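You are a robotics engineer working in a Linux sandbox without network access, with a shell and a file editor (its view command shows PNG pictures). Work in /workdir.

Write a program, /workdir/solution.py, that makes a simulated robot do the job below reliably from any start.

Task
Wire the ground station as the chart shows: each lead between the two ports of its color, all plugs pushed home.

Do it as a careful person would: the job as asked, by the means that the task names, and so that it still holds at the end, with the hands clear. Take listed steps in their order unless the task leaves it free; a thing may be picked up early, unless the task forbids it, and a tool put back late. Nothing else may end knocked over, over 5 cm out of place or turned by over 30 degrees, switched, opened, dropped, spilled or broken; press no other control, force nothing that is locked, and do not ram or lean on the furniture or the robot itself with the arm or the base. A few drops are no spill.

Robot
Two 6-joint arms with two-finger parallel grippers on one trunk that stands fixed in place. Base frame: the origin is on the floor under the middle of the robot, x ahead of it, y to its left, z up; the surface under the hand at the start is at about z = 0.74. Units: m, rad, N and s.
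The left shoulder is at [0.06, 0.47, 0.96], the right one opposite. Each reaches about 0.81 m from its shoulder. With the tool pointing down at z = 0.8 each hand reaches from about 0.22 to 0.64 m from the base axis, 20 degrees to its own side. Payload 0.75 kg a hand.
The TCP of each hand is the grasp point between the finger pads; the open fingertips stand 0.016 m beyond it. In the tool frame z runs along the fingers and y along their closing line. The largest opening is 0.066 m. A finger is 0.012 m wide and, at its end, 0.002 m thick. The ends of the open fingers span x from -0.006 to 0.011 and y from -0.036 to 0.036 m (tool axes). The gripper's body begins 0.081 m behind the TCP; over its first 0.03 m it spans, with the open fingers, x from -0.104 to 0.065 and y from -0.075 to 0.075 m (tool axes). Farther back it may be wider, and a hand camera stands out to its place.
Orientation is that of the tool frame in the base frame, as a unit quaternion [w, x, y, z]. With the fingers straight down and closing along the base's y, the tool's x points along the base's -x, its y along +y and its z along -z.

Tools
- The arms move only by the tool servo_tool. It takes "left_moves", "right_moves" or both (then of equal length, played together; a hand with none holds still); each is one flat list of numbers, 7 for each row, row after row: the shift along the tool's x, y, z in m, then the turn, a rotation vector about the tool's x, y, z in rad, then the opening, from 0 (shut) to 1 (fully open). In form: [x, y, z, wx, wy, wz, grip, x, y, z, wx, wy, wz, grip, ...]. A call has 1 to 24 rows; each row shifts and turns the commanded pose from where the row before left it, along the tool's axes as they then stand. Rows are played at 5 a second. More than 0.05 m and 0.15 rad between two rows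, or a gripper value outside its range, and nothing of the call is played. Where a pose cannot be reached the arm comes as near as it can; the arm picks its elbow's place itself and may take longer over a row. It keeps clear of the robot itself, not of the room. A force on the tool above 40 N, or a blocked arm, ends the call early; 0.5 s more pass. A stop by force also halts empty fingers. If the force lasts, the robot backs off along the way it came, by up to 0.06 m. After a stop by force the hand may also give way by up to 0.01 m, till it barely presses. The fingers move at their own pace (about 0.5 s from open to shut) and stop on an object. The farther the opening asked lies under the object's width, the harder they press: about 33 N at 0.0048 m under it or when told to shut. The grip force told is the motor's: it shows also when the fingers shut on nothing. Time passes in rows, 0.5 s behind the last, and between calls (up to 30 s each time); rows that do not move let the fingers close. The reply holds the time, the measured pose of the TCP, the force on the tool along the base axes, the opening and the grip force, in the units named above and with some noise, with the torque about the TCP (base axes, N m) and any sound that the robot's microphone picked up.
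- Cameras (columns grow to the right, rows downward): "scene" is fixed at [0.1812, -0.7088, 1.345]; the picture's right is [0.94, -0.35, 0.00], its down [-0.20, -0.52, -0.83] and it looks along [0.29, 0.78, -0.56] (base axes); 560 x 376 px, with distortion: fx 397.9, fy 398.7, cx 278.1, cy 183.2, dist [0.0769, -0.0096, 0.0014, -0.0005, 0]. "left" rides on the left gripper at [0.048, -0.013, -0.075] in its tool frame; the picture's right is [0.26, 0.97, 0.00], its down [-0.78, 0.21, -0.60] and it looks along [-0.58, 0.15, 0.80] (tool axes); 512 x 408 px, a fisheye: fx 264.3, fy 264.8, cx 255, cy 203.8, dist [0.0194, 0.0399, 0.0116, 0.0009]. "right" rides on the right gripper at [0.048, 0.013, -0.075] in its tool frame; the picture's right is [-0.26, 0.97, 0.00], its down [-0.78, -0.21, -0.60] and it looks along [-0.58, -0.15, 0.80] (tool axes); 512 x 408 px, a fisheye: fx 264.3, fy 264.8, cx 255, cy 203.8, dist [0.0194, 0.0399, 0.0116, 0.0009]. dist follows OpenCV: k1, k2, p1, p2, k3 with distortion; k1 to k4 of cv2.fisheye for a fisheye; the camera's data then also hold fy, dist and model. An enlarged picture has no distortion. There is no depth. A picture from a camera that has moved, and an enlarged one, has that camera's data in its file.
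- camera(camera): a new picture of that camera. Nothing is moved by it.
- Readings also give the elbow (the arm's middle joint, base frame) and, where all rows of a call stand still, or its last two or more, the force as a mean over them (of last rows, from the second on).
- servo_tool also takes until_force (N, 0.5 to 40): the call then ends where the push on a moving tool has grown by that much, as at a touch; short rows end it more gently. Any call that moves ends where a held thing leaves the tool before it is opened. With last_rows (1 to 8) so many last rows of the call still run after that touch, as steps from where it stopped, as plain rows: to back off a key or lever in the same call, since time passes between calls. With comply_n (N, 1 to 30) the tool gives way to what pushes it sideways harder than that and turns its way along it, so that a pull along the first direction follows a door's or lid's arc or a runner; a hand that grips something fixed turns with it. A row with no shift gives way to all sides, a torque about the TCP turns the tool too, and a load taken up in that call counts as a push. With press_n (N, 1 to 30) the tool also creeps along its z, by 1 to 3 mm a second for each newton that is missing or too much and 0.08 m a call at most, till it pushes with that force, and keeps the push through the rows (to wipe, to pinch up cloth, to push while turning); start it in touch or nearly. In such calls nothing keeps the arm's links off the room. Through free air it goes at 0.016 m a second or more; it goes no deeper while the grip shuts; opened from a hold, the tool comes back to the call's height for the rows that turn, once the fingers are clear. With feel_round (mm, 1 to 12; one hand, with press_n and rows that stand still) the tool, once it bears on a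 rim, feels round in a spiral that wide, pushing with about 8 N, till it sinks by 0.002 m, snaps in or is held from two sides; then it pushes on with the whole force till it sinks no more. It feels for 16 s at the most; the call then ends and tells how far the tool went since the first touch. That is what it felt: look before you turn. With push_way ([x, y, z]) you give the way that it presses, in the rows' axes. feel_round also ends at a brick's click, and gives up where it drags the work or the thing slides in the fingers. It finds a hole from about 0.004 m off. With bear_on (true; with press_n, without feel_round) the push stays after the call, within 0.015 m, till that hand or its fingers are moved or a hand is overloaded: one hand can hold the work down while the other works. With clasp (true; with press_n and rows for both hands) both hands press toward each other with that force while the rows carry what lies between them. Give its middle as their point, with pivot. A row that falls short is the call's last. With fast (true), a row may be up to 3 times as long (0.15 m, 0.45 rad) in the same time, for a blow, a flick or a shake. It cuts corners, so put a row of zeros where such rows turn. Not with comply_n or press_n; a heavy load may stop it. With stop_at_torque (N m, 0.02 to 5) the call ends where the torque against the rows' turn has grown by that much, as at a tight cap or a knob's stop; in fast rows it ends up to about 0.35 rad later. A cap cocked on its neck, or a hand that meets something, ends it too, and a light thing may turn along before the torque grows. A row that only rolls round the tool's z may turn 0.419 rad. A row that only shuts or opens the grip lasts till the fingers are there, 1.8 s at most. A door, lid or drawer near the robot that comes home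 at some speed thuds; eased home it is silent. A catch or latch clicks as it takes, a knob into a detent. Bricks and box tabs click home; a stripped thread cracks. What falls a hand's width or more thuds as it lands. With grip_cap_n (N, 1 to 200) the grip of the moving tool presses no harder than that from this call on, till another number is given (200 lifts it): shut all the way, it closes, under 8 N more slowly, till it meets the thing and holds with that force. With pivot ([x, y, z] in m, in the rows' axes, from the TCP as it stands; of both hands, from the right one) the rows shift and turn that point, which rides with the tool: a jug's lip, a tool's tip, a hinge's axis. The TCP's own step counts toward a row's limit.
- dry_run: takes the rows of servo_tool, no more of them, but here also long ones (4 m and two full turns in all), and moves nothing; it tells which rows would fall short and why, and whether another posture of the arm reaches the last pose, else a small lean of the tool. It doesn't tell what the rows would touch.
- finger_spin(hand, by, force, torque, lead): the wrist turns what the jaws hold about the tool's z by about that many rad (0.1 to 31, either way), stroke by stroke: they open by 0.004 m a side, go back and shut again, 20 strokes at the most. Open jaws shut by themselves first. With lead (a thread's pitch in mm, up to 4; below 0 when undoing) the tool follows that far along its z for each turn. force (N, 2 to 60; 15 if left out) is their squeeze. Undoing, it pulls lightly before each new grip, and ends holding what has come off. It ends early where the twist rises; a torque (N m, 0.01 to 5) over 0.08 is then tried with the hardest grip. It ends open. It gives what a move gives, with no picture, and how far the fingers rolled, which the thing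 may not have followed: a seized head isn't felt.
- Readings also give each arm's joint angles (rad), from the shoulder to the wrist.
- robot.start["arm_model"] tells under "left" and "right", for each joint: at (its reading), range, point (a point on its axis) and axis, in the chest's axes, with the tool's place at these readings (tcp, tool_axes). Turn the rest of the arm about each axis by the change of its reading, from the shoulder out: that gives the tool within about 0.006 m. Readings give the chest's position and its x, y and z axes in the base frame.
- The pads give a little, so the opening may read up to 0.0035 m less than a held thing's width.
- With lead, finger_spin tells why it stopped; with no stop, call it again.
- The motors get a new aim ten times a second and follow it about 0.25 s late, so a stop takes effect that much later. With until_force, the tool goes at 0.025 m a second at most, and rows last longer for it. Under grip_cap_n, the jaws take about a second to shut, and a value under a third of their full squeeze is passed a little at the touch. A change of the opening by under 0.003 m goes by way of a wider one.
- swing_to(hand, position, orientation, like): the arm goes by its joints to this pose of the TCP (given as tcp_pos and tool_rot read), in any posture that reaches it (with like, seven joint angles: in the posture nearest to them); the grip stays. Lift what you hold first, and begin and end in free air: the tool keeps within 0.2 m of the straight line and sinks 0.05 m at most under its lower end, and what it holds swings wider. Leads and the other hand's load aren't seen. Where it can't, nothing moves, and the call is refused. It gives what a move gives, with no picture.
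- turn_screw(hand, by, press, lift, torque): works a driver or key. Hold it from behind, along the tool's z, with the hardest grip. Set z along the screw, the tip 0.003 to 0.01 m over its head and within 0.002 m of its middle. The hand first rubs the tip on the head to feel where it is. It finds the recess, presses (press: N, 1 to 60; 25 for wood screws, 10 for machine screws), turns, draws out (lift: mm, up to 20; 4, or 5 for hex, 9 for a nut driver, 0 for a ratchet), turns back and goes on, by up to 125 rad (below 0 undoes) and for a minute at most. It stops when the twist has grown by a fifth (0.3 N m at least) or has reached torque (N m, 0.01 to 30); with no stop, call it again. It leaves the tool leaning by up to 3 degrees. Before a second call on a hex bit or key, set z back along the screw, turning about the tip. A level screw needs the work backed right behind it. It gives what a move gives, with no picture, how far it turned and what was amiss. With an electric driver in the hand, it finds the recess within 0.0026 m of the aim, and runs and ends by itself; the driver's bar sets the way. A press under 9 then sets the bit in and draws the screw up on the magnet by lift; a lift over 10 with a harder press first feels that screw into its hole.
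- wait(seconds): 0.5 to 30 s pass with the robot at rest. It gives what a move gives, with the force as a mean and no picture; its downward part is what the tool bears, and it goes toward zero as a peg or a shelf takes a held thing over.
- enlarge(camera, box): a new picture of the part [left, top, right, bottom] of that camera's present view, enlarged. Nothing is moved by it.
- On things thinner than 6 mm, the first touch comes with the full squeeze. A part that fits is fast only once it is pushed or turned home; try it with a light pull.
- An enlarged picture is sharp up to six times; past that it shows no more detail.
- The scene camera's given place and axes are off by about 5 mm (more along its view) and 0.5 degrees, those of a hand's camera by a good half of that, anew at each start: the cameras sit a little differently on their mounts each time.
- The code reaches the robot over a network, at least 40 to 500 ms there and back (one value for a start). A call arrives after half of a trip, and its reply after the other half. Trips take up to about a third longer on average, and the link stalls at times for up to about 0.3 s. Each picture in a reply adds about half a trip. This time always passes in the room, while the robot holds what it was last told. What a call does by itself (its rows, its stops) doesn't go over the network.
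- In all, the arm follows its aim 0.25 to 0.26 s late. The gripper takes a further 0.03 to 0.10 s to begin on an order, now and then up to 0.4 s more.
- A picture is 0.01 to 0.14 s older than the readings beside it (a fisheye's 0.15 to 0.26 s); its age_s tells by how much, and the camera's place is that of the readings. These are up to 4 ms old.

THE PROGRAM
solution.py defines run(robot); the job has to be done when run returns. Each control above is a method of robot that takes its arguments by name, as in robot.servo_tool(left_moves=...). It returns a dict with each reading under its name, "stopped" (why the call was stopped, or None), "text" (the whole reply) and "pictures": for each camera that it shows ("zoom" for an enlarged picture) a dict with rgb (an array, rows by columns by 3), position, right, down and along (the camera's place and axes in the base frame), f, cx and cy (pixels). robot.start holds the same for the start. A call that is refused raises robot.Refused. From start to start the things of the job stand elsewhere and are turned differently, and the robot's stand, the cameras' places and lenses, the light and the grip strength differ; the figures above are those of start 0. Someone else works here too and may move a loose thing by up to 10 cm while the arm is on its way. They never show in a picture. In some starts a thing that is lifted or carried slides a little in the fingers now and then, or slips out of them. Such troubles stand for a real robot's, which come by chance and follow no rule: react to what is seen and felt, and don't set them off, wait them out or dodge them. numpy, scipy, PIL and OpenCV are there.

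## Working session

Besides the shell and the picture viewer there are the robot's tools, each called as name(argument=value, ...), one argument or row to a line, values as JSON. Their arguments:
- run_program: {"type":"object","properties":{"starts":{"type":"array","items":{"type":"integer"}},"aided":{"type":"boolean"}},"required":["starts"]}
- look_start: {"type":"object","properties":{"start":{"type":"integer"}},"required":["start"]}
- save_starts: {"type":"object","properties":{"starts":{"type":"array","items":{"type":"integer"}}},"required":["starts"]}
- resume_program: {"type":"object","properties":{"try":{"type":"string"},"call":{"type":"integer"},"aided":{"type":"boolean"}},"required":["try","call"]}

Start 0 reads:
time: 0.0
left_tcp_pos: [0.3801, 0.1734, 0.985]
left_tool_rot: [-0.008, 0.002, 1.0, 0.007]
left_wrist_force: [-0.6, 0.4, 0.6]
left_ft_torque: [-0.01, -0.02, -0.01]
left_width: 0.0659
left_finger_force: 0.0
left_joint angles: [0.747, 0.295, 0.0, 1.428, 0.002, 1.442, 0.742]
left_elbow: [0.1659, 0.3719, 1.2301]
right_tcp_pos: [0.3327, -0.1166, 0.9846]
right_tool_rot: [-0.006, -0.004, 1.0, -0.008]
right_wrist_force: [0.5, 0.9, -0.9]
right_ft_torque: [-0.03, -0.01, -0.01]
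right_width: 0.0659
right_finger_force: 0.0
right_joint angles: [0.913, 0.328, 0.0, 1.377, 0.0, 1.456, 0.906]
right_elbow: [0.1542, -0.3488, 1.225]
chest position: [-0.0002, 0.0, 0.9598]
chest axes: [[1.0, 0.0004, 0.0], [-0.0004, 1.0, 0.0], [0.0, 0.0, 1.0]]
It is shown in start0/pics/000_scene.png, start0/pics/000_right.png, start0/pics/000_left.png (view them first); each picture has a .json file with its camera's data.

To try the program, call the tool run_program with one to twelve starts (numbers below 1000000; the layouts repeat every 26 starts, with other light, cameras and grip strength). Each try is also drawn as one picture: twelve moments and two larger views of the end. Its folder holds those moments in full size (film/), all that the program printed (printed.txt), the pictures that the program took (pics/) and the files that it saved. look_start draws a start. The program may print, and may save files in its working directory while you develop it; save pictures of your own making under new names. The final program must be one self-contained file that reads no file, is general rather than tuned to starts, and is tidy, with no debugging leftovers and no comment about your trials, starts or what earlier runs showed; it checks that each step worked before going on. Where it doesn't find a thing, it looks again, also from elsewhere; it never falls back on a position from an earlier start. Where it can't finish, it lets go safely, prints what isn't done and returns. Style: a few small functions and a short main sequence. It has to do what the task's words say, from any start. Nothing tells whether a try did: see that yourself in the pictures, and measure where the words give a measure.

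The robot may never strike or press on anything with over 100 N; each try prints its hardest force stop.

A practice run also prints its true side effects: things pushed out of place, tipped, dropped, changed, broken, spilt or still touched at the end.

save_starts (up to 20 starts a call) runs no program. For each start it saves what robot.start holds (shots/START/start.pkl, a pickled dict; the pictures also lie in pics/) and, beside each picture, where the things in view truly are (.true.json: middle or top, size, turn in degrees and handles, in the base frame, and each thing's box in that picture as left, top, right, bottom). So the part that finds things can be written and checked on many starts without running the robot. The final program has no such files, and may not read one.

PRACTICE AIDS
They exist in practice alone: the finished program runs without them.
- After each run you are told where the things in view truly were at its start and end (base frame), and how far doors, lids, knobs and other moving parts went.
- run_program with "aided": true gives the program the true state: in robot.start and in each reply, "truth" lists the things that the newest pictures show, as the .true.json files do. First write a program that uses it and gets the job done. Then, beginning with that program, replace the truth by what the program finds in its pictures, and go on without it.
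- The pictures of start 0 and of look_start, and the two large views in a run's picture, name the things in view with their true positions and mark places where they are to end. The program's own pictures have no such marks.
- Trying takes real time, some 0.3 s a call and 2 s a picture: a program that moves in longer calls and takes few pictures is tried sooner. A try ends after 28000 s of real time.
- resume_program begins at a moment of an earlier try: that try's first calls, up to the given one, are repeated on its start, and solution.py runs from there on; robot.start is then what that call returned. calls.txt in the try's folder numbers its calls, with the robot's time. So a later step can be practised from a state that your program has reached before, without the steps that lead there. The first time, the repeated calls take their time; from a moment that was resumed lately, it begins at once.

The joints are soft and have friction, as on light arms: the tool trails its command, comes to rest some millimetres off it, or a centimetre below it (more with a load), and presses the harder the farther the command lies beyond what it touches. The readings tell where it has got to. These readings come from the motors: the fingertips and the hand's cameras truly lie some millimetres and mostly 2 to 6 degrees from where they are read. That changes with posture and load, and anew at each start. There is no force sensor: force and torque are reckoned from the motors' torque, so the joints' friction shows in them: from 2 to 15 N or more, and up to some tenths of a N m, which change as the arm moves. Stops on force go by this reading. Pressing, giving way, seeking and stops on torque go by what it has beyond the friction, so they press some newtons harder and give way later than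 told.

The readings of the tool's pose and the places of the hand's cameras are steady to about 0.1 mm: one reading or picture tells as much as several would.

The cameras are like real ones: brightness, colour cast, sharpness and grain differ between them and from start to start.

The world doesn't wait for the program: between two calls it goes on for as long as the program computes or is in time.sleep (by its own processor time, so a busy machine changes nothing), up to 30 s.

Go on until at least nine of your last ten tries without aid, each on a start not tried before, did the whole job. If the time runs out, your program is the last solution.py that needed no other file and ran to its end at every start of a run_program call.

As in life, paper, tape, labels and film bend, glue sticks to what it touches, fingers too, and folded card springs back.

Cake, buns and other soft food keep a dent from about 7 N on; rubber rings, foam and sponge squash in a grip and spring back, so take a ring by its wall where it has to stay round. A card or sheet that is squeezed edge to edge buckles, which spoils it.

```bash
cd /workdir; ls -laR . | head -50; cat start0/pics/*.json; nproc; free -g; python3 -c "import cv2, numpy, scipy; print(cv2.__version__, numpy.__version__, scipy.__version__)"
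```

```text
.:
total 16
drwxr-xr-x  4 agent agent 4096 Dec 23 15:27 .
drwxr-xr-x 22 root  root  4096 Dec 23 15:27 ..
drwxr-xr-x  2 agent agent 4096 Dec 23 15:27 pics
drwxr-xr-x  3 agent agent 4096 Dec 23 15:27 start0

./pics:
total 8
drwxr-xr-x 2 agent agent 4096 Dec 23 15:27 .
drwxr-xr-x 4 agent agent 4096 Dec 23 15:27 ..

./start0:
total 12
drwxr-xr-x 3 agent agent 4096 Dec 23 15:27 .
drwxr-xr-x 4 agent agent 4096 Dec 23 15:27 ..
drwxr-xr-x 2 agent agent 4096 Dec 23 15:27 pics

./start0/pics:
total 936
drwxr-xr-x 2 agent agent   4096 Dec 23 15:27 .
drwxr-xr-x 3 agent agent   4096 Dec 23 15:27 ..
-rw-r--r-- 1 agent agent    270 Jan  1  1970 000_left.json
-rw-r--r-- 1 agent agent 295324 Jan  1  1970 000_left.png
-rw-r--r-- 1 agent agent    273 Jan  1  1970 000_right.json
-rw-r--r-- 1 agent agent 308494 Jan  1  1970 000_right.png
-rw-r--r-- 1 agent agent    277 Jan  1  1970 000_scene.json
-rw-r--r-- 1 agent agent 327668 Jan  1  1970 000_scene.png
{"position": [0.3328, 0.1591, 1.0603], "right": [-0.2529, 0.9674, 0.016], "down": [0.7854, 0.1956, 0.5873], "along": [0.565, 0.1611, -0.8092], "f": 264.3, "cx": 255.0, "cy": 203.8, "fy": 264.8, "dist": [0.0194, 0.0399, 0.0116, 0.0009], "model": "fisheye", "age_s": 0.19}{"position": [0.285, -0.1033, 1.0602], "right": [0.2498, 0.9681, -0.0188], "down": [0.7843, -0.191, 0.5903], "along": [0.5679, -0.1622, -0.807], "f": 264.3, "cx": 255.0, "cy": 203.8, "fy": 264.8, "dist": [0.0194, 0.0399, 0.0116, 0.0009], "model": "fisheye", "age_s": 0.226}{"position": [0.1812, -0.7088, 1.345], "right": [0.9365, -0.3506, 0.0], "down": [-0.1951, -0.5211, -0.8309], "along": [0.2913, 0.7782, -0.5564], "f": 397.9, "cx": 278.1, "cy": 183.2, "fy": 398.7, "dist": [0.0769, -0.0096, 0.0014, -0.0005, 0], "model": "radial", "age_s": 0.078}2
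               total        used        free      shared  buff/cache   available
Mem:               3           0           3           0           0           3
Swap:              0           0           0
4.12.0 2.3.5 1.16.1
```

View /workdir/start0/pics/000_scene.png

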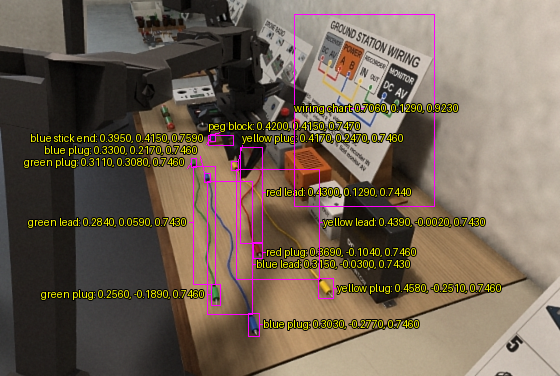

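View /workdir/start0/pics/000_right.png

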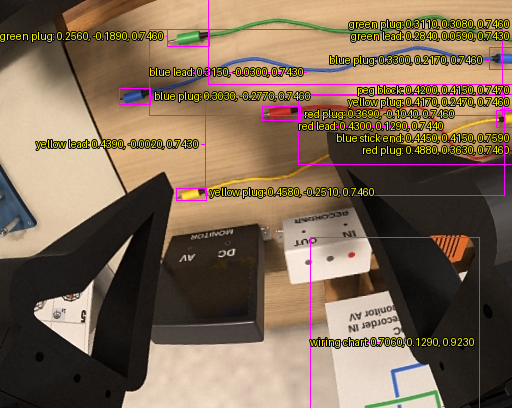

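View /workdir/start0/pics/000_left.png

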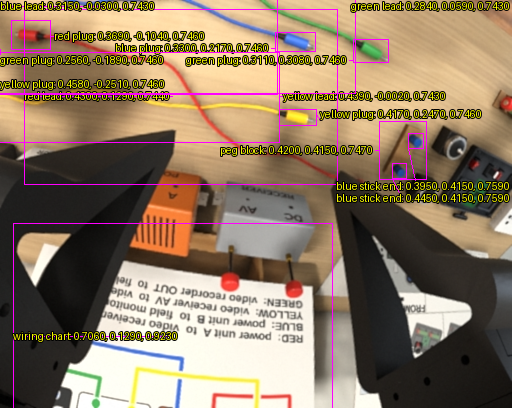

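save_starts(
  starts=[0,1,2,3,4,5,6,7,8,9,10,11,12],
)

```text
shots/0: start.pkl, pics/000_scene.true.json, pics/000_right.true.json, pics/000_left.true.json
shots/1: start.pkl, pics/000_scene.true.json, pics/000_right.true.json, pics/000_left.true.json
shots/2: start.pkl, pics/000_scene.true.json, pics/000_right.true.json, pics/000_left.true.json
shots/3: start.pkl, pics/000_scene.true.json, pics/000_right.true.json, pics/000_left.true.json
shots/4: start.pkl, pics/000_scene.true.json, pics/000_right.true.json, pics/000_left.true.json
shots/5: start.pkl, pics/000_scene.true.json, pics/000_right.true.json, pics/000_left.true.json
shots/6: start.pkl, pics/000_scene.true.json, pics/000_right.true.json, pics/000_left.true.json
shots/7: start.pkl, pics/000_scene.true.json, pics/000_right.true.json, pics/000_left.true.json
shots/8: start.pkl, pics/000_scene.true.json, pics/000_right.true.json, pics/000_left.true.json
shots/9: start.pkl, pics/000_scene.true.json, pics/000_right.true.json, pics/000_left.true.json
shots/10: start.pkl, pics/000_scene.true.json, pics/000_right.true.json, pics/000_left.true.json
shots/11: start.pkl, pics/000_scene.true.json, pics/000_right.true.json, pics/000_left.true.json
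shots/12: start.pkl, pics/000_scene.true.json, pics/000_right.true.json, pics/000_left.true.json
```

look_start(
  start=1,
)

```text
time: 0.0
left_tcp_pos: [0.3112, 0.1696, 1.0529]
left_tool_rot: [-0.007, 0.002, 1.0, 0.008]
left_wrist_force: [-0.4, -0.4, 0.1]
left_ft_torque: [-0.02, 0.02, -0.01]
left_width: 0.066
left_finger_force: 0.0
left_joint angles: [0.874, 0.122, 0.0, 1.442, 0.002, 1.6, 0.871]
left_elbow: [0.1211, 0.397, 1.251]
right_tcp_pos: [0.3756, -0.1816, 0.9854]
right_tool_rot: [-0.007, -0.002, 1.0, -0.007]
right_wrist_force: [0.1, 0.3, -0.2]
right_ft_torque: [0.0, 0.02, -0.02]
right_width: 0.066
right_finger_force: 0.0
right_joint angles: [0.74, 0.264, 0.0, 1.473, -0.002, 1.426, 0.737]
right_elbow: [0.1599, -0.3779, 1.234]
chest position: [0.0001, 0.0, 0.9601]
chest axes: [[1.0, 0.0, 0.0], [0.0, 1.0, 0.0], [0.0, 0.0, 1.0]]
pictures: runs/002_start1/pics/000_scene.png, runs/002_start1/pics/000_right.png, runs/002_start1/pics/000_left.png
```

```bash
cd /workdir; ls -R shots/0; cat shots/0/pics/*.true.json; python3 -c "
import pickle,pprint
d=pickle.load(open('shots/0/start.pkl','rb'))
for k,v in d.items():
    if k=='pictures':
        for c,p in v.items(): print(c,{a:(b if a!='rgb' else b.shape) for a,b in p.items()})
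    else: print(k); pprint.pprint(v,width=200)
"
```

```text
shots/0:
pics
start.pkl

shots/0/pics:
000_left.json
000_left.png
000_left.true.json
000_right.json
000_right.png
000_right.true.json
000_scene.json
000_scene.png
000_scene.true.json
{"time_s": 0.0, "things": [{"name": "red lead", "centre": [0.43, 0.129, 0.744], "corners": [[0.37, -0.083, 0.746], [0.37, -0.083, 0.746], [0.487, 0.342, 0.746], [0.487, 0.342, 0.746]], "top_z": 0.746, "box": [24, 9, 337, 184]}, {"name": "red plug", "centre": [0.488, 0.363, 0.746], "size": [0.013, 0.013, 0.046], "yaw": 177.0, "tilt": 90, "foot_top_z": [0.738, 0.754]}, {"name": "red plug", "centre": [0.369, -0.104, 0.746], "size": [0.013, 0.013, 0.046], "yaw": 178.0, "tilt": 90, "foot_top_z": [0.738, 0.754], "box": [11, 20, 50, 49]}, {"name": "blue lead", "centre": [0.315, -0.03, 0.743], "corners": [[0.304, -0.257, 0.746], [0.304, -0.257, 0.746], [0.329, 0.197, 0.746], [0.329, 0.197, 0.746]], "top_z": 0.746, "box": [-71, -86, 277, 94]}, {"name": "blue plug", "centre": [0.33, 0.217, 0.746], "size": [0.013, 0.013, 0.046], "yaw": 177.0, "tilt": 90, "foot_top_z": [0.738, 0.754], "box": [275, 32, 315, 51]}, {"name": "blue plug", "centre": [0.303, -0.277, 0.746], "size": [0.013, 0.013, 0.046], "yaw": 177.0, "tilt": 90, "foot_top_z": [0.738, 0.754]}, {"name": "yellow lead", "centre": [0.439, -0.002, 0.743], "corners": [[0.418, 0.224, 0.746], [0.457, -0.228, 0.746], [0.457, -0.228, 0.746], [0.418, 0.224, 0.746]], "top_z": 0.746, "box": [-35, 52, 279, 142]}, {"name": "yellow plug", "centre": [0.417, 0.247, 0.746], "size": [0.013, 0.013, 0.05], "yaw": -179.0, "tilt": 90, "foot_top_z": [0.738, 0.754], "box": [279, 109, 316, 125]}, {"name": "yellow plug", "centre": [0.458, -0.251, 0.746], "size": [0.013, 0.013, 0.05], "yaw": -176.0, "tilt": 90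, "foot_top_z": [0.738, 0.754], "box": [-53, 85, -25, 105]}, {"name": "green lead", "centre": [0.284, 0.059, 0.743], "corners": [[0.259, -0.167, 0.746], [0.259, -0.167, 0.746], [0.308, 0.285, 0.746], [0.308, 0.285, 0.746]], "top_z": 0.746, "box": [-65, -120, 355, 93]}, {"name": "green plug", "centre": [0.311, 0.308, 0.746], "size": [0.013, 0.013, 0.05], "yaw": 174.0, "tilt": 90, "foot_top_z": [0.738, 0.754], "box": [353, 39, 388, 62]}, {"name": "green plug", "centre": [0.256, -0.189, 0.746], "size": [0.013, 0.013, 0.05], "yaw": 174.0, "tilt": 90, "foot_top_z": [0.738, 0.754], "box": [-27, -74, -11, -57]}, {"name": "blue stick end", "centre": [0.395, 0.415, 0.759], "size": [0.014, 0.014, 0.018], "yaw": -90.0, "tilt": 0, "foot_top_z": [0.75, 0.768], "box": [408, 133, 423, 148]}, {"name": "blue stick end", "centre": [0.445, 0.415, 0.759], "size": [0.014, 0.014, 0.018], "yaw": -90.0, "tilt": 0, "foot_top_z": [0.75, 0.768], "box": [392, 163, 406, 178]}, {"name": "peg block", "centre": [0.42, 0.415, 0.747], "size": [0.028, 0.08, 0.015], "yaw": -90.0, "tilt": 0, "foot_top_z": [0.74, 0.755], "box": [379, 121, 426, 179]}, {"name": "wiring chart", "centre": [0.706, 0.129, 0.923], "size": [0.42, 0.143, 0.367], "yaw": -89.0, "tilt": 0, "foot_top_z": [0.74, 1.107], "box": [13, 223, 332, 450]}]}{"time_s": 0.0, "things": [{"name": "red lead", "centre": [0.43, 0.129, 0.744], "corners": [[0.37, -0.083, 0.746], [0.37, -0.083, 0.746], [0.487, 0.342, 0.746], [0.487, 0.342, 0.746]], "top_z": 0.746, "box": [298, 94, 519, 164]}, {"name": "red plug", "centre": [0.488, 0.363, 0.746], "size": [0.013, 0.013, 0.046], "yaw": 177.0, "tilt": 90, "foot_top_z": [0.738, 0.754], "box": [542, 147, 558, 155]}, {"name": "red plug", "centre": [0.369, -0.104, 0.746], "size": [0.013, 0.013, 0.046], "yaw": 178.0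, "tilt": 90, "foot_top_z": [0.738, 0.754], "box": [262, 106, 300, 120]}, {"name": "blue lead", "centre": [0.315, -0.03, 0.743], "corners": [[0.304, -0.257, 0.746], [0.304, -0.257, 0.746], [0.329, 0.197, 0.746], [0.329, 0.197, 0.746]], "top_z": 0.746, "box": [149, 29, 502, 115]}, {"name": "blue plug", "centre": [0.33, 0.217, 0.746], "size": [0.013, 0.013, 0.046], "yaw": 177.0, "tilt": 90, "foot_top_z": [0.738, 0.754], "box": [489, 47, 519, 69]}, {"name": "blue plug", "centre": [0.303, -0.277, 0.746], "size": [0.013, 0.013, 0.046], "yaw": 177.0, "tilt": 90, "foot_top_z": [0.738, 0.754], "box": [119, 88, 150, 104]}, {"name": "yellow lead", "centre": [0.439, -0.002, 0.743], "corners": [[0.418, 0.224, 0.746], [0.457, -0.228, 0.746], [0.457, -0.228, 0.746], [0.418, 0.224, 0.746]], "top_z": 0.746, "box": [205, 95, 504, 195]}, {"name": "yellow plug", "centre": [0.417, 0.247, 0.746], "size": [0.013, 0.013, 0.05], "yaw": -179.0, "tilt": 90, "foot_top_z": [0.738, 0.754], "box": [496, 110, 523, 127]}, {"name": "yellow plug", "centre": [0.458, -0.251, 0.746], "size": [0.013, 0.013, 0.05], "yaw": -176.0, "tilt": 90, "foot_top_z": [0.738, 0.754], "box": [176, 188, 206, 200]}, {"name": "green lead", "centre": [0.284, 0.059, 0.743], "corners": [[0.259, -0.167, 0.746], [0.259, -0.167, 0.746], [0.308, 0.285, 0.746], [0.308, 0.285, 0.746]], "top_z": 0.746, "box": [208, -14, 551, 84]}, {"name": "green plug", "centre": [0.311, 0.308, 0.746], "size": [0.013, 0.013, 0.05], "yaw": 174.0, "tilt": 90, "foot_top_z": [0.738, 0.754], "box": [536, 31, 567, 55]}, {"name": "green plug", "centre": [0.256, -0.189, 0.746], "size": [0.013, 0.013, 0.05], "yaw": 174.0, "tilt": 90, "foot_top_z": [0.738, 0.754], "box": [167, 29, 209, 46]}, {"name": "blue stick end", "centre": [0.395, 0.415, 0.759], "size": [0.014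, 0.014, 0.018], "yaw": -90.0, "tilt": 0, "foot_top_z": [0.75, 0.768]}, {"name": "blue stick end", "centre": [0.445, 0.415, 0.759], "size": [0.014, 0.014, 0.018], "yaw": -90.0, "tilt": 0, "foot_top_z": [0.75, 0.768], "box": [575, 123, 587, 135]}, {"name": "peg block", "centre": [0.42, 0.415, 0.747], "size": [0.028, 0.08, 0.015], "yaw": -90.0, "tilt": 0, "foot_top_z": [0.74, 0.755], "box": [558, 81, 587, 139]}, {"name": "wiring chart", "centre": [0.706, 0.129, 0.923], "size": [0.42, 0.143, 0.367], "yaw": -89.0, "tilt": 0, "foot_top_z": [0.74, 1.107], "box": [310, 237, 479, 442]}]}{"time_s": 0.0, "things": [{"name": "red lead", "centre": [0.43, 0.129, 0.744], "corners": [[0.37, -0.083, 0.746], [0.37, -0.083, 0.746], [0.487, 0.342, 0.746], [0.487, 0.342, 0.746]], "top_z": 0.746, "box": [240, 147, 262, 243]}, {"name": "red plug", "centre": [0.488, 0.363, 0.746], "size": [0.013, 0.013, 0.046], "yaw": 177.0, "tilt": 90, "foot_top_z": [0.738, 0.754]}, {"name": "red plug", "centre": [0.369, -0.104, 0.746], "size": [0.013, 0.013, 0.046], "yaw": 178.0, "tilt": 90, "foot_top_z": [0.738, 0.754], "box": [253, 242, 262, 258]}, {"name": "blue lead", "centre": [0.315, -0.03, 0.743], "corners": [[0.304, -0.257, 0.746], [0.304, -0.257, 0.746], [0.329, 0.197, 0.746], [0.329, 0.197, 0.746]], "top_z": 0.746, "box": [207, 181, 252, 314]}, {"name": "blue plug", "centre": [0.33, 0.217, 0.746], "size": [0.013, 0.013, 0.046], "yaw": 177.0, "tilt": 90, "foot_top_z": [0.738, 0.754], "box": [204, 173, 210, 182]}, {"name": "blue plug", "centre": [0.303, -0.277, 0.746], "size": [0.013, 0.013, 0.046], "yaw": 177.0, "tilt": 90, "foot_top_z": [0.738, 0.754], "box": [248, 313, 259, 336]}, {"name": "yellow lead", "centre": [0.439, -0.002, 0.743], "corners": [[0.418, 0.224, 0.746], [0.457, -0.228, 0.746], [0.457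, -0.228, 0.746], [0.418, 0.224, 0.746]], "top_z": 0.746, "box": [236, 169, 319, 279]}, {"name": "yellow plug", "centre": [0.417, 0.247, 0.746], "size": [0.013, 0.013, 0.05], "yaw": -179.0, "tilt": 90, "foot_top_z": [0.738, 0.754], "box": [231, 161, 238, 170]}, {"name": "yellow plug", "centre": [0.458, -0.251, 0.746], "size": [0.013, 0.013, 0.05], "yaw": -176.0, "tilt": 90, "foot_top_z": [0.738, 0.754], "box": [318, 278, 333, 298]}, {"name": "green lead", "centre": [0.284, 0.059, 0.743], "corners": [[0.259, -0.167, 0.746], [0.259, -0.167, 0.746], [0.308, 0.285, 0.746], [0.308, 0.285, 0.746]], "top_z": 0.746, "box": [193, 166, 215, 284]}, {"name": "green plug", "centre": [0.311, 0.308, 0.746], "size": [0.013, 0.013, 0.05], "yaw": 174.0, "tilt": 90, "foot_top_z": [0.738, 0.754], "box": [191, 158, 196, 167]}, {"name": "green plug", "centre": [0.256, -0.189, 0.746], "size": [0.013, 0.013, 0.05], "yaw": 174.0, "tilt": 90, "foot_top_z": [0.738, 0.754], "box": [211, 284, 220, 305]}, {"name": "blue stick end", "centre": [0.395, 0.415, 0.759], "size": [0.014, 0.014, 0.018], "yaw": -90.0, "tilt": 0, "foot_top_z": [0.75, 0.768], "box": [210, 134, 215, 141]}, {"name": "blue stick end", "centre": [0.445, 0.415, 0.759], "size": [0.014, 0.014, 0.018], "yaw": -90.0, "tilt": 0, "foot_top_z": [0.75, 0.768]}, {"name": "peg block", "centre": [0.42, 0.415, 0.747], "size": [0.028, 0.08, 0.015], "yaw": -90.0, "tilt": 0, "foot_top_z": [0.74, 0.755], "box": [208, 135, 233, 145]}, {"name": "wiring chart", "centre": [0.706, 0.129, 0.923], "size": [0.42, 0.143, 0.367], "yaw": -89.0, "tilt": 0, "foot_top_z": [0.74, 1.107], "box": [294, 14, 434, 206]}]}stopped
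None
text
('time: 0.0\n'
 'left_tcp_pos: [0.3801, 0.1734, 0.985]\n'
 'left_tool_rot: [-0.008, 0.002, 1.0, 0.007]\n'
 'left_wrist_force: [-0.6, 0.4, 0.6]\n'
 'left_ft_torque: [-0.01, -0.02, -0.01]\n'
 'left_width: 0.0659\n'
 'left_finger_force: 0.0\n'
 'left_joint angles: [0.747, 0.295, 0.0, 1.428, 0.002, 1.442, 0.742]\n'
 'left_elbow: [0.1659, 0.3719, 1.2301]\n'
 'right_tcp_pos: [0.3327, -0.1166, 0.9846]\n'
 'right_tool_rot: [-0.006, -0.004, 1.0, -0.008]\n'
 'right_wrist_force: [0.5, 0.9, -0.9]\n'
 'right_ft_torque: [-0.03, -0.01, -0.01]\n'
 'right_width: 0.0659\n'
 'right_finger_force: 0.0\n'
 'right_joint angles: [0.913, 0.328, 0.0, 1.377, 0.0, 1.456, 0.906]\n'
 'right_elbow: [0.1542, -0.3488, 1.225]\n'
 'chest position: [-0.0002, 0.0, 0.9598]\n'
 'chest axes: [[1.0, 0.0004, 0.0], [-0.0004, 1.0, 0.0], [0.0, 0.0, 1.0]]')
time
0.0
left_tcp_pos
[0.3801, 0.1734, 0.985]
left_tool_rot
[-0.008, 0.002, 1.0, 0.007]
left_wrist_force
[-0.6, 0.4, 0.6]
left_ft_torque
[-0.01, -0.02, -0.01]
left_width
0.0659
left_finger_force
0.0
left_joint angles
[0.747, 0.295, 0.0, 1.428, 0.002, 1.442, 0.742]
left_elbow
[0.1659, 0.3719, 1.2301]
right_tcp_pos
[0.3327, -0.1166, 0.9846]
right_tool_rot
[-0.006, -0.004, 1.0, -0.008]
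right_wrist_force
[0.5, 0.9, -0.9]
right_ft_torque
[-0.03, -0.01, -0.01]
right_width
0.0659
right_finger_force
0.0
right_joint angles
[0.913, 0.328, 0.0, 1.377, 0.0, 1.456, 0.906]
right_elbow
[0.1542, -0.3488, 1.225]
chest position
[-0.0002, 0.0, 0.9598]
chest axes
[[1.0, 0.0004, 0.0], [-0.0004, 1.0, 0.0], [0.0, 0.0, 1.0]]
scene {'position': array([ 0.1812, -0.7088,  1.345 ]), 'right': array([ 0.9365, -0.3506,  0.    ]), 'down': array([-0.1951, -0.5211, -0.8309]), 'along': array([ 0.2913,  0.7782, -0.5564]), 'f': 397.9, 'cx': 278.1, 'cy': 183.2, 'fy': 398.7, 'dist': array([ 0.0769, -0.0096,  0.0014, -0.0005,  0.    ]), 'model': 'radial', 'age_s': 0.078, 'rgb': (376, 560, 3)}
right {'position': array([ 0.285 , -0.1033,  1.0602]), 'right': array([ 0.2498,  0.9681, -0.0188]), 'down': array([ 0.7843, -0.191 ,  0.5903]), 'along': array([ 0.5679, -0.1622, -0.807 ]), 'f': 264.3, 'cx': 255.0, 'cy': 203.8, 'fy': 264.8, 'dist': array([0.0194, 0.0399, 0.0116, 0.0009]), 'model': 'fisheye', 'age_s': 0.226, 'rgb': (408, 512, 3)}
left {'position': array([0.3328, 0.1591, 1.0603]), 'right': array([-0.2529,  0.9674,  0.016 ]), 'down': array([0.7854, 0.1956, 0.5873]), 'along': array([ 0.565 ,  0.1611, -0.8092]), 'f': 264.3, 'cx': 255.0, 'cy': 203.8, 'fy': 264.8, 'dist': array([0.0194, 0.0399, 0.0116, 0.0009]), 'model': 'fisheye', 'age_s': 0.19, 'rgb': (408, 512, 3)}
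arm_model
{'left': {'at': [0.74718, 0.29426, 0.0, 1.42768, 0.00157, 1.44077, 0.74246],
          'axis': [[0.0, 0.0, -1.0], [0.6795, 0.7336, 0.0], [0.0, 0.0, 0.0], [0.6795, 0.7336, 0.0], [-0.7253, 0.6718, 0.1505], [0.6794, 0.7338, -0.0015], [0.0165, -0.0133, 0.9998]],
          'point': [[0.06, 0.47, -0.048], [0.06, 0.47, 0.0], [0.06, 0.47, 0.0], [0.1656, 0.3721, 0.2698], [0.3107, 0.2378, 0.2397], [0.3832, 0.1706, 0.2247], [0.3815, 0.172, 0.1199]],
          'range': [[-3.05433, 3.05433], [-1.81514, 1.22173], [0.0, 0.0], [0.03491, 3.10669], [-3.05433, 3.05433], [-1.8326, 2.19911], [-3.05433, 3.05433]],
          'slides': [False, False, False, False, False, False, False],
          'tcp': [0.38, 0.1733, 0.025],
          'tool_axes': [[-0.9999, 0.0035, 0.0158], [0.0037, 0.9999, 0.0132], [-0.0157, 0.0133, -0.9998]]},
 'right': {'at': [0.91316, 0.32865, 0.0, 1.37724, 0.00087, 1.45648, 0.90617],
           'axis': [[0.0, 0.0, 1.0], [-0.7914, 0.6113, 0.0], [0.0, 0.0, 0.0], [-0.7914, 0.6113, 0.0], [0.6057, 0.7842, -0.1347], [-0.7913, 0.6114, 0.0009], [-0.0133, -0.0159, -0.9998]],
           'point': [[0.06, -0.47, -0.0481], [0.06, -0.47, 0.0], [0.06, -0.47, 0.0], [0.1536, -0.3488, 0.2647], [0.2748, -0.1919, 0.2378], [0.3354, -0.1135, 0.2243], [0.334, -0.1152, 0.1196]],
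           'range': [[-3.05433, 3.05433], [-1.81514, 1.22173], [0.0, 0.0], [0.03491, 3.10669], [-3.05433, 3.05433], [-1.8326, 2.19911], [-3.05433, 3.05433]],
           'slides': [False, False, False, False, False, False, False],
           'tcp': [0.3328, -0.1167, 0.0246],
           'tool_axes': [[-0.9999, -0.0059, 0.0126], [-0.0061, 0.9999, -0.0158], [-0.0125, -0.0159, -0.9998]]}}
```

```bash
cd /workdir; mkdir -p v; cat > mont.py <<'E'
import sys,pickle,numpy as np,cv2
def load(s): return pickle.load(open(f'shots/{s}/start.pkl','rb'))
ss=[int(a) for a in sys.argv[2:]]
rows=[]
for s in ss:
    d=load(s); ims=[]
    for c in ['scene','left','right']:
        im=d['pictures'][c]['rgb']
        im=cv2.resize(im,(int(im.shape[1]*408/im.shape[0]),408))
        if c!='scene': im=im[::-1,::-1].copy()
        cv2.putText(im,f'{s}',(5,20),0,0.7,(255,0,255),2)
        ims.append(im)
    rows.append(np.hstack(ims))
cv2.imwrite(sys.argv[1],np.vstack(rows)[:,:,::-1])
E
python3 mont.py v/a.png 0 1 2 3; python3 mont.py v/b.png 4 5 6 7;  python3 mont.py v/c.png 8 9 10 11
```

```text
(no output)
```

View /workdir/v/a.png

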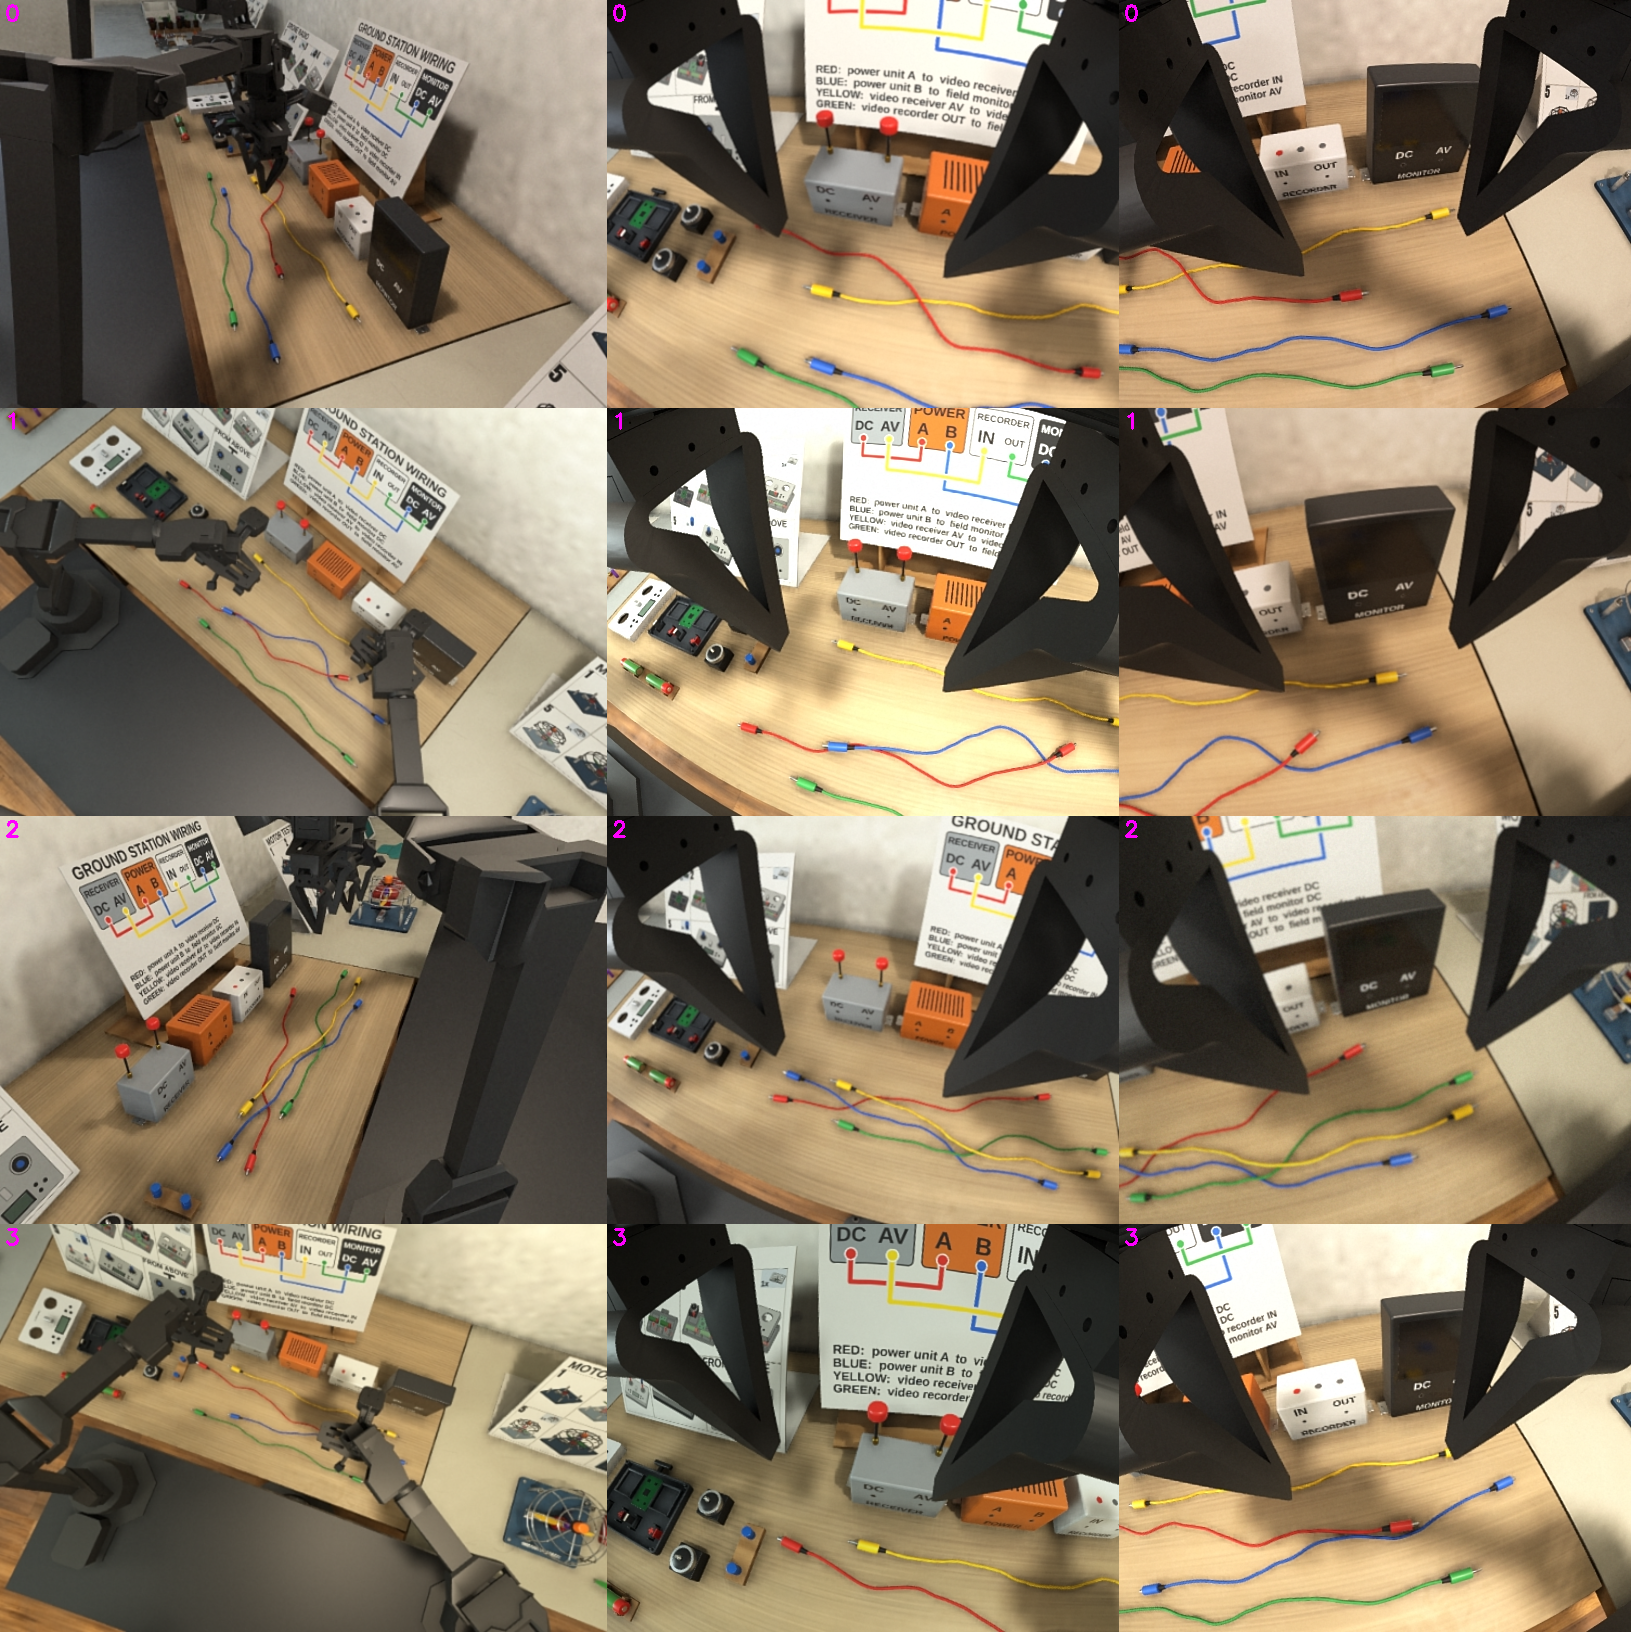

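View /workdir/v/b.png

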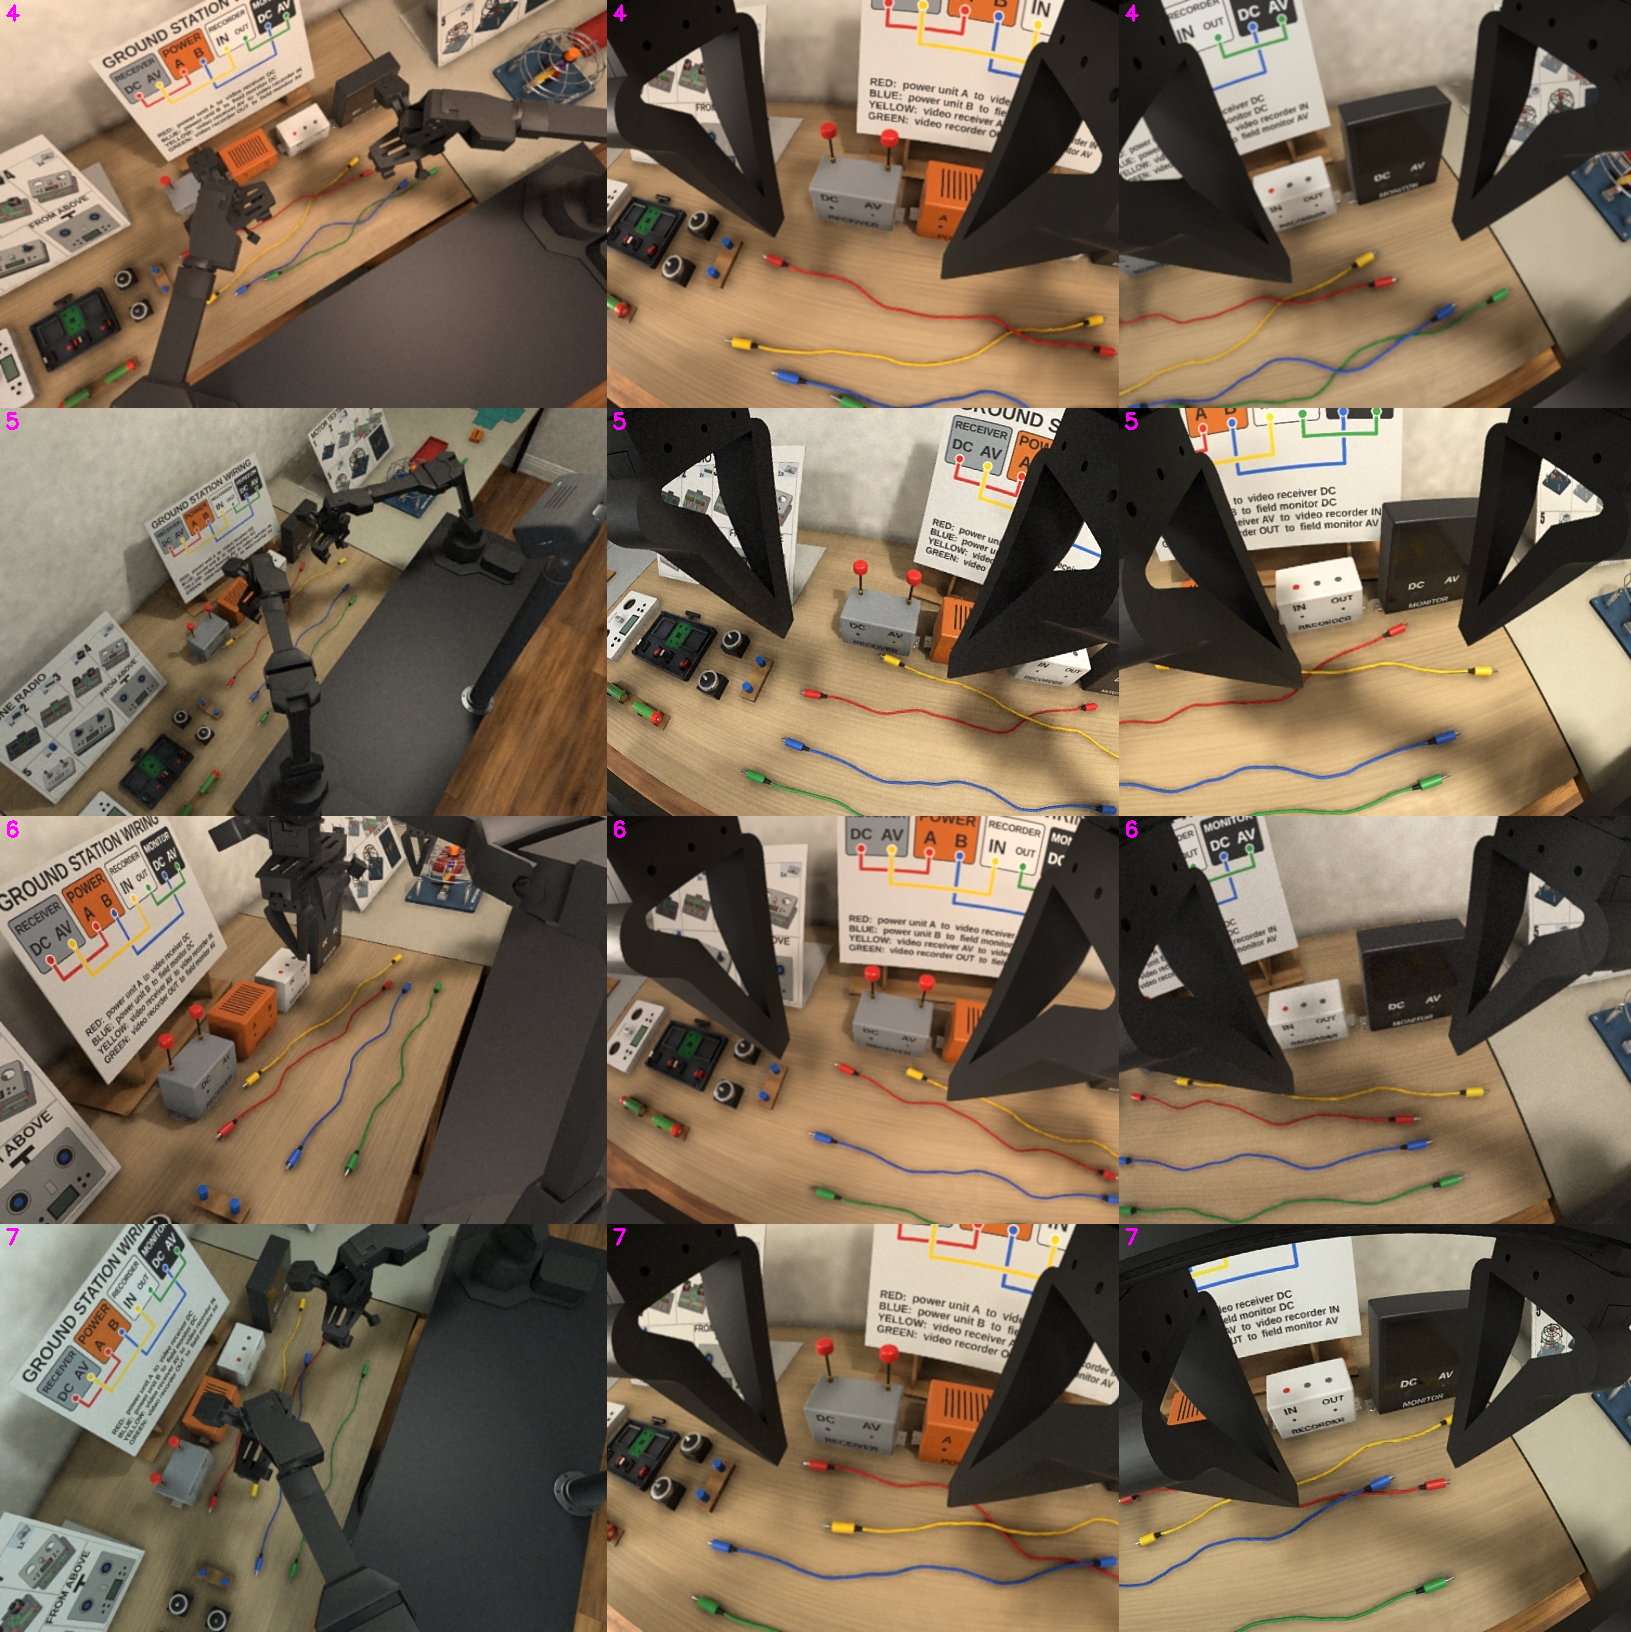

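View /workdir/v/c.png

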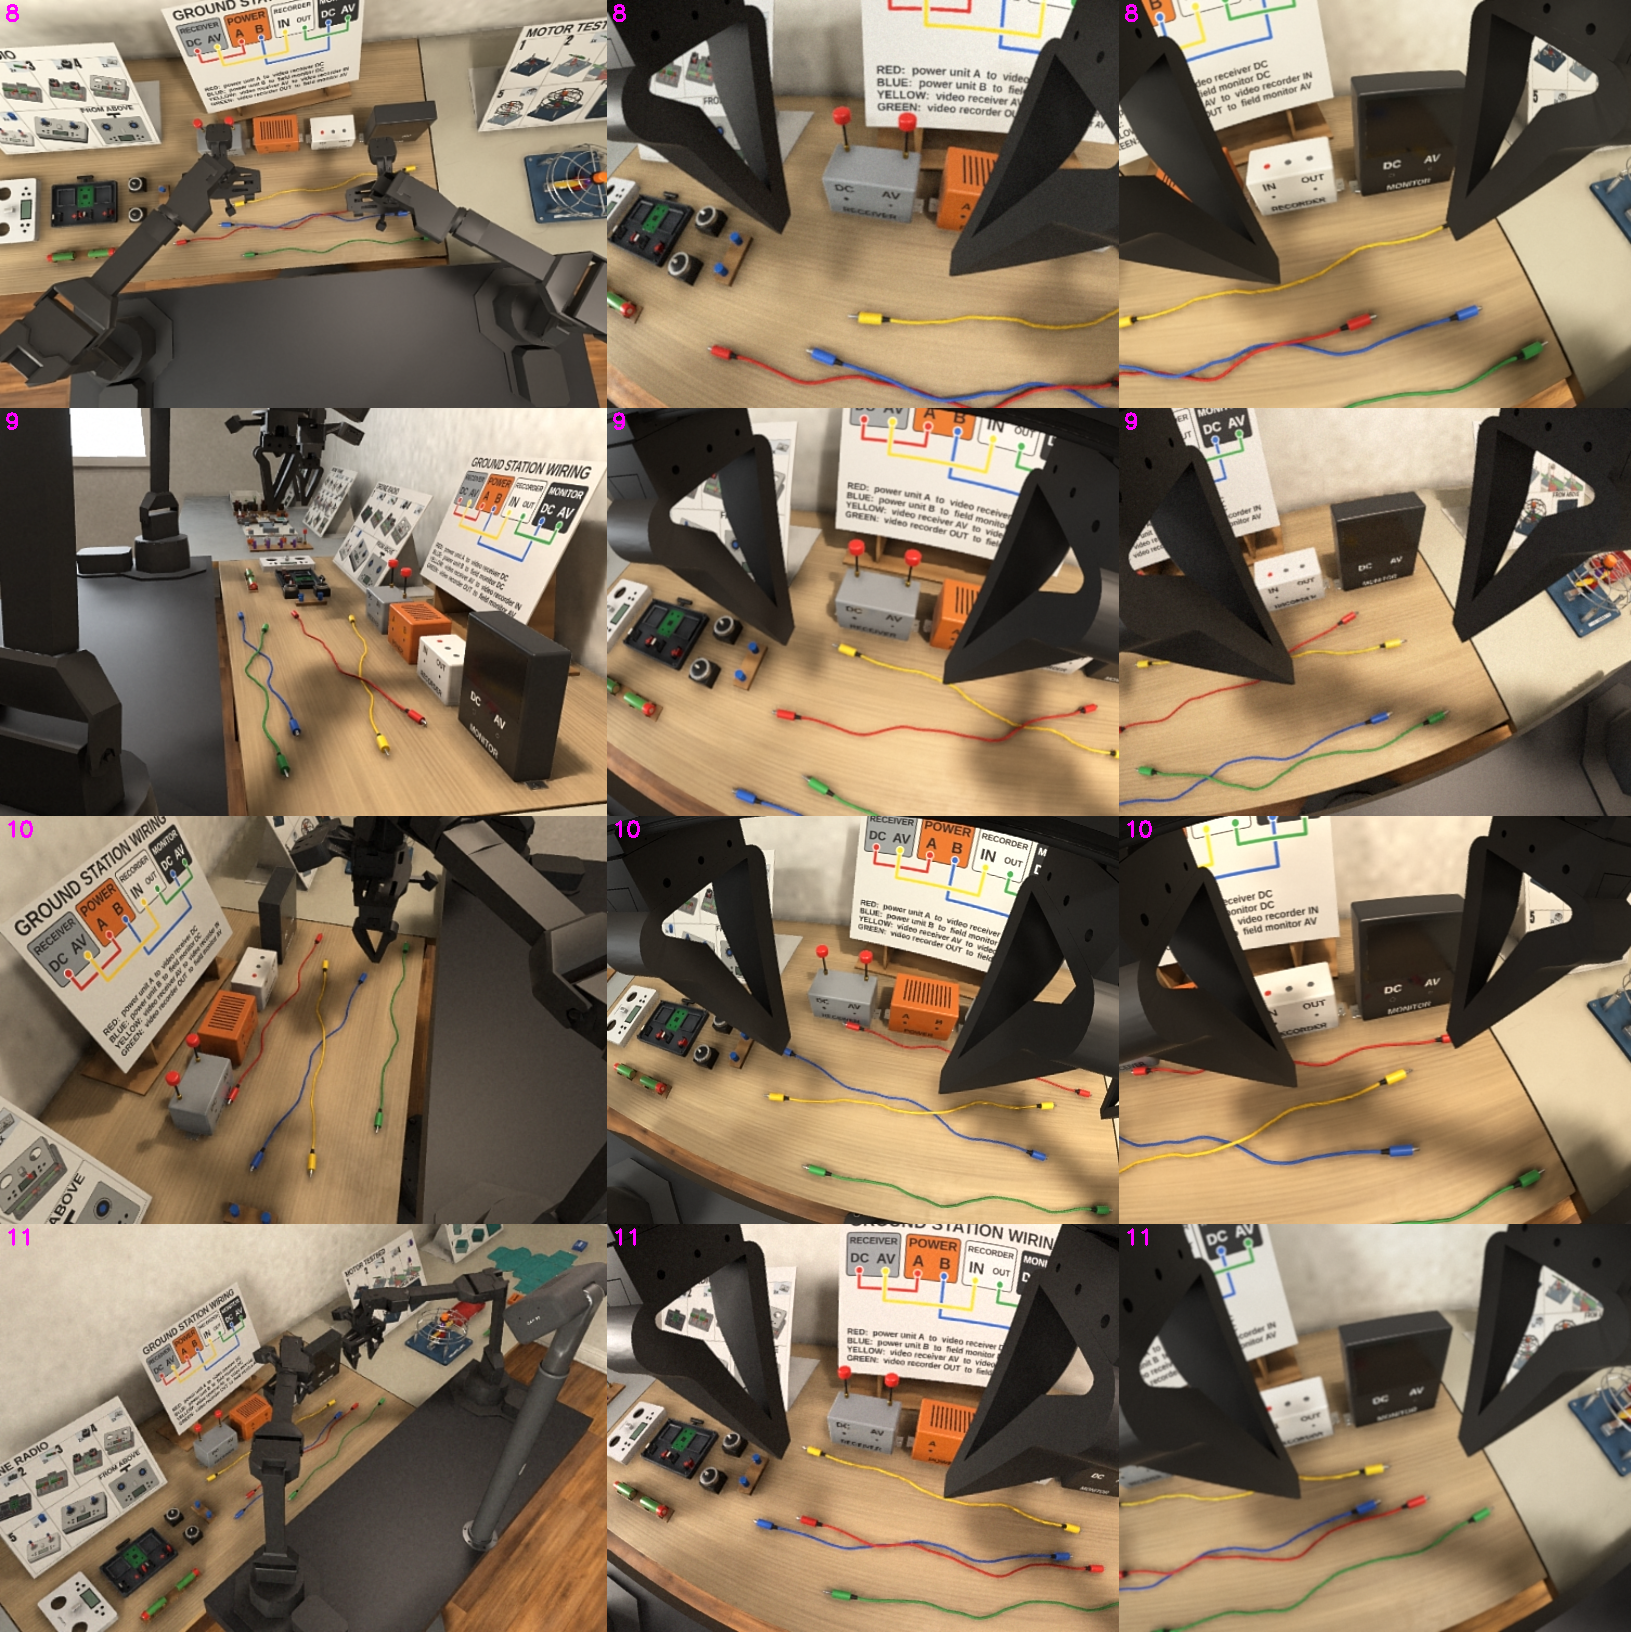

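save_starts(
  starts=[13,14,15,16,17,18,19,20,21,22,23,24,25],
)

```text
shots/13: start.pkl, pics/000_scene.true.json, pics/000_right.true.json, pics/000_left.true.json
shots/14: start.pkl, pics/000_scene.true.json, pics/000_right.true.json, pics/000_left.true.json
shots/15: start.pkl, pics/000_scene.true.json, pics/000_right.true.json, pics/000_left.true.json
shots/16: start.pkl, pics/000_scene.true.json, pics/000_right.true.json, pics/000_left.true.json
shots/17: start.pkl, pics/000_scene.true.json, pics/000_right.true.json, pics/000_left.true.json
shots/18: start.pkl, pics/000_scene.true.json, pics/000_right.true.json, pics/000_left.true.json
shots/19: start.pkl, pics/000_scene.true.json, pics/000_right.true.json, pics/000_left.true.json
shots/20: start.pkl, pics/000_scene.true.json, pics/000_right.true.json, pics/000_left.true.json
shots/21: start.pkl, pics/000_scene.true.json, pics/000_right.true.json, pics/000_left.true.json
shots/22: start.pkl, pics/000_scene.true.json, pics/000_right.true.json, pics/000_left.true.json
shots/23: start.pkl, pics/000_scene.true.json, pics/000_right.true.json, pics/000_left.true.json
shots/24: start.pkl, pics/000_scene.true.json, pics/000_right.true.json, pics/000_left.true.json
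shots/25: start.pkl, pics/000_scene.true.json, pics/000_right.true.json, pics/000_left.true.json
```

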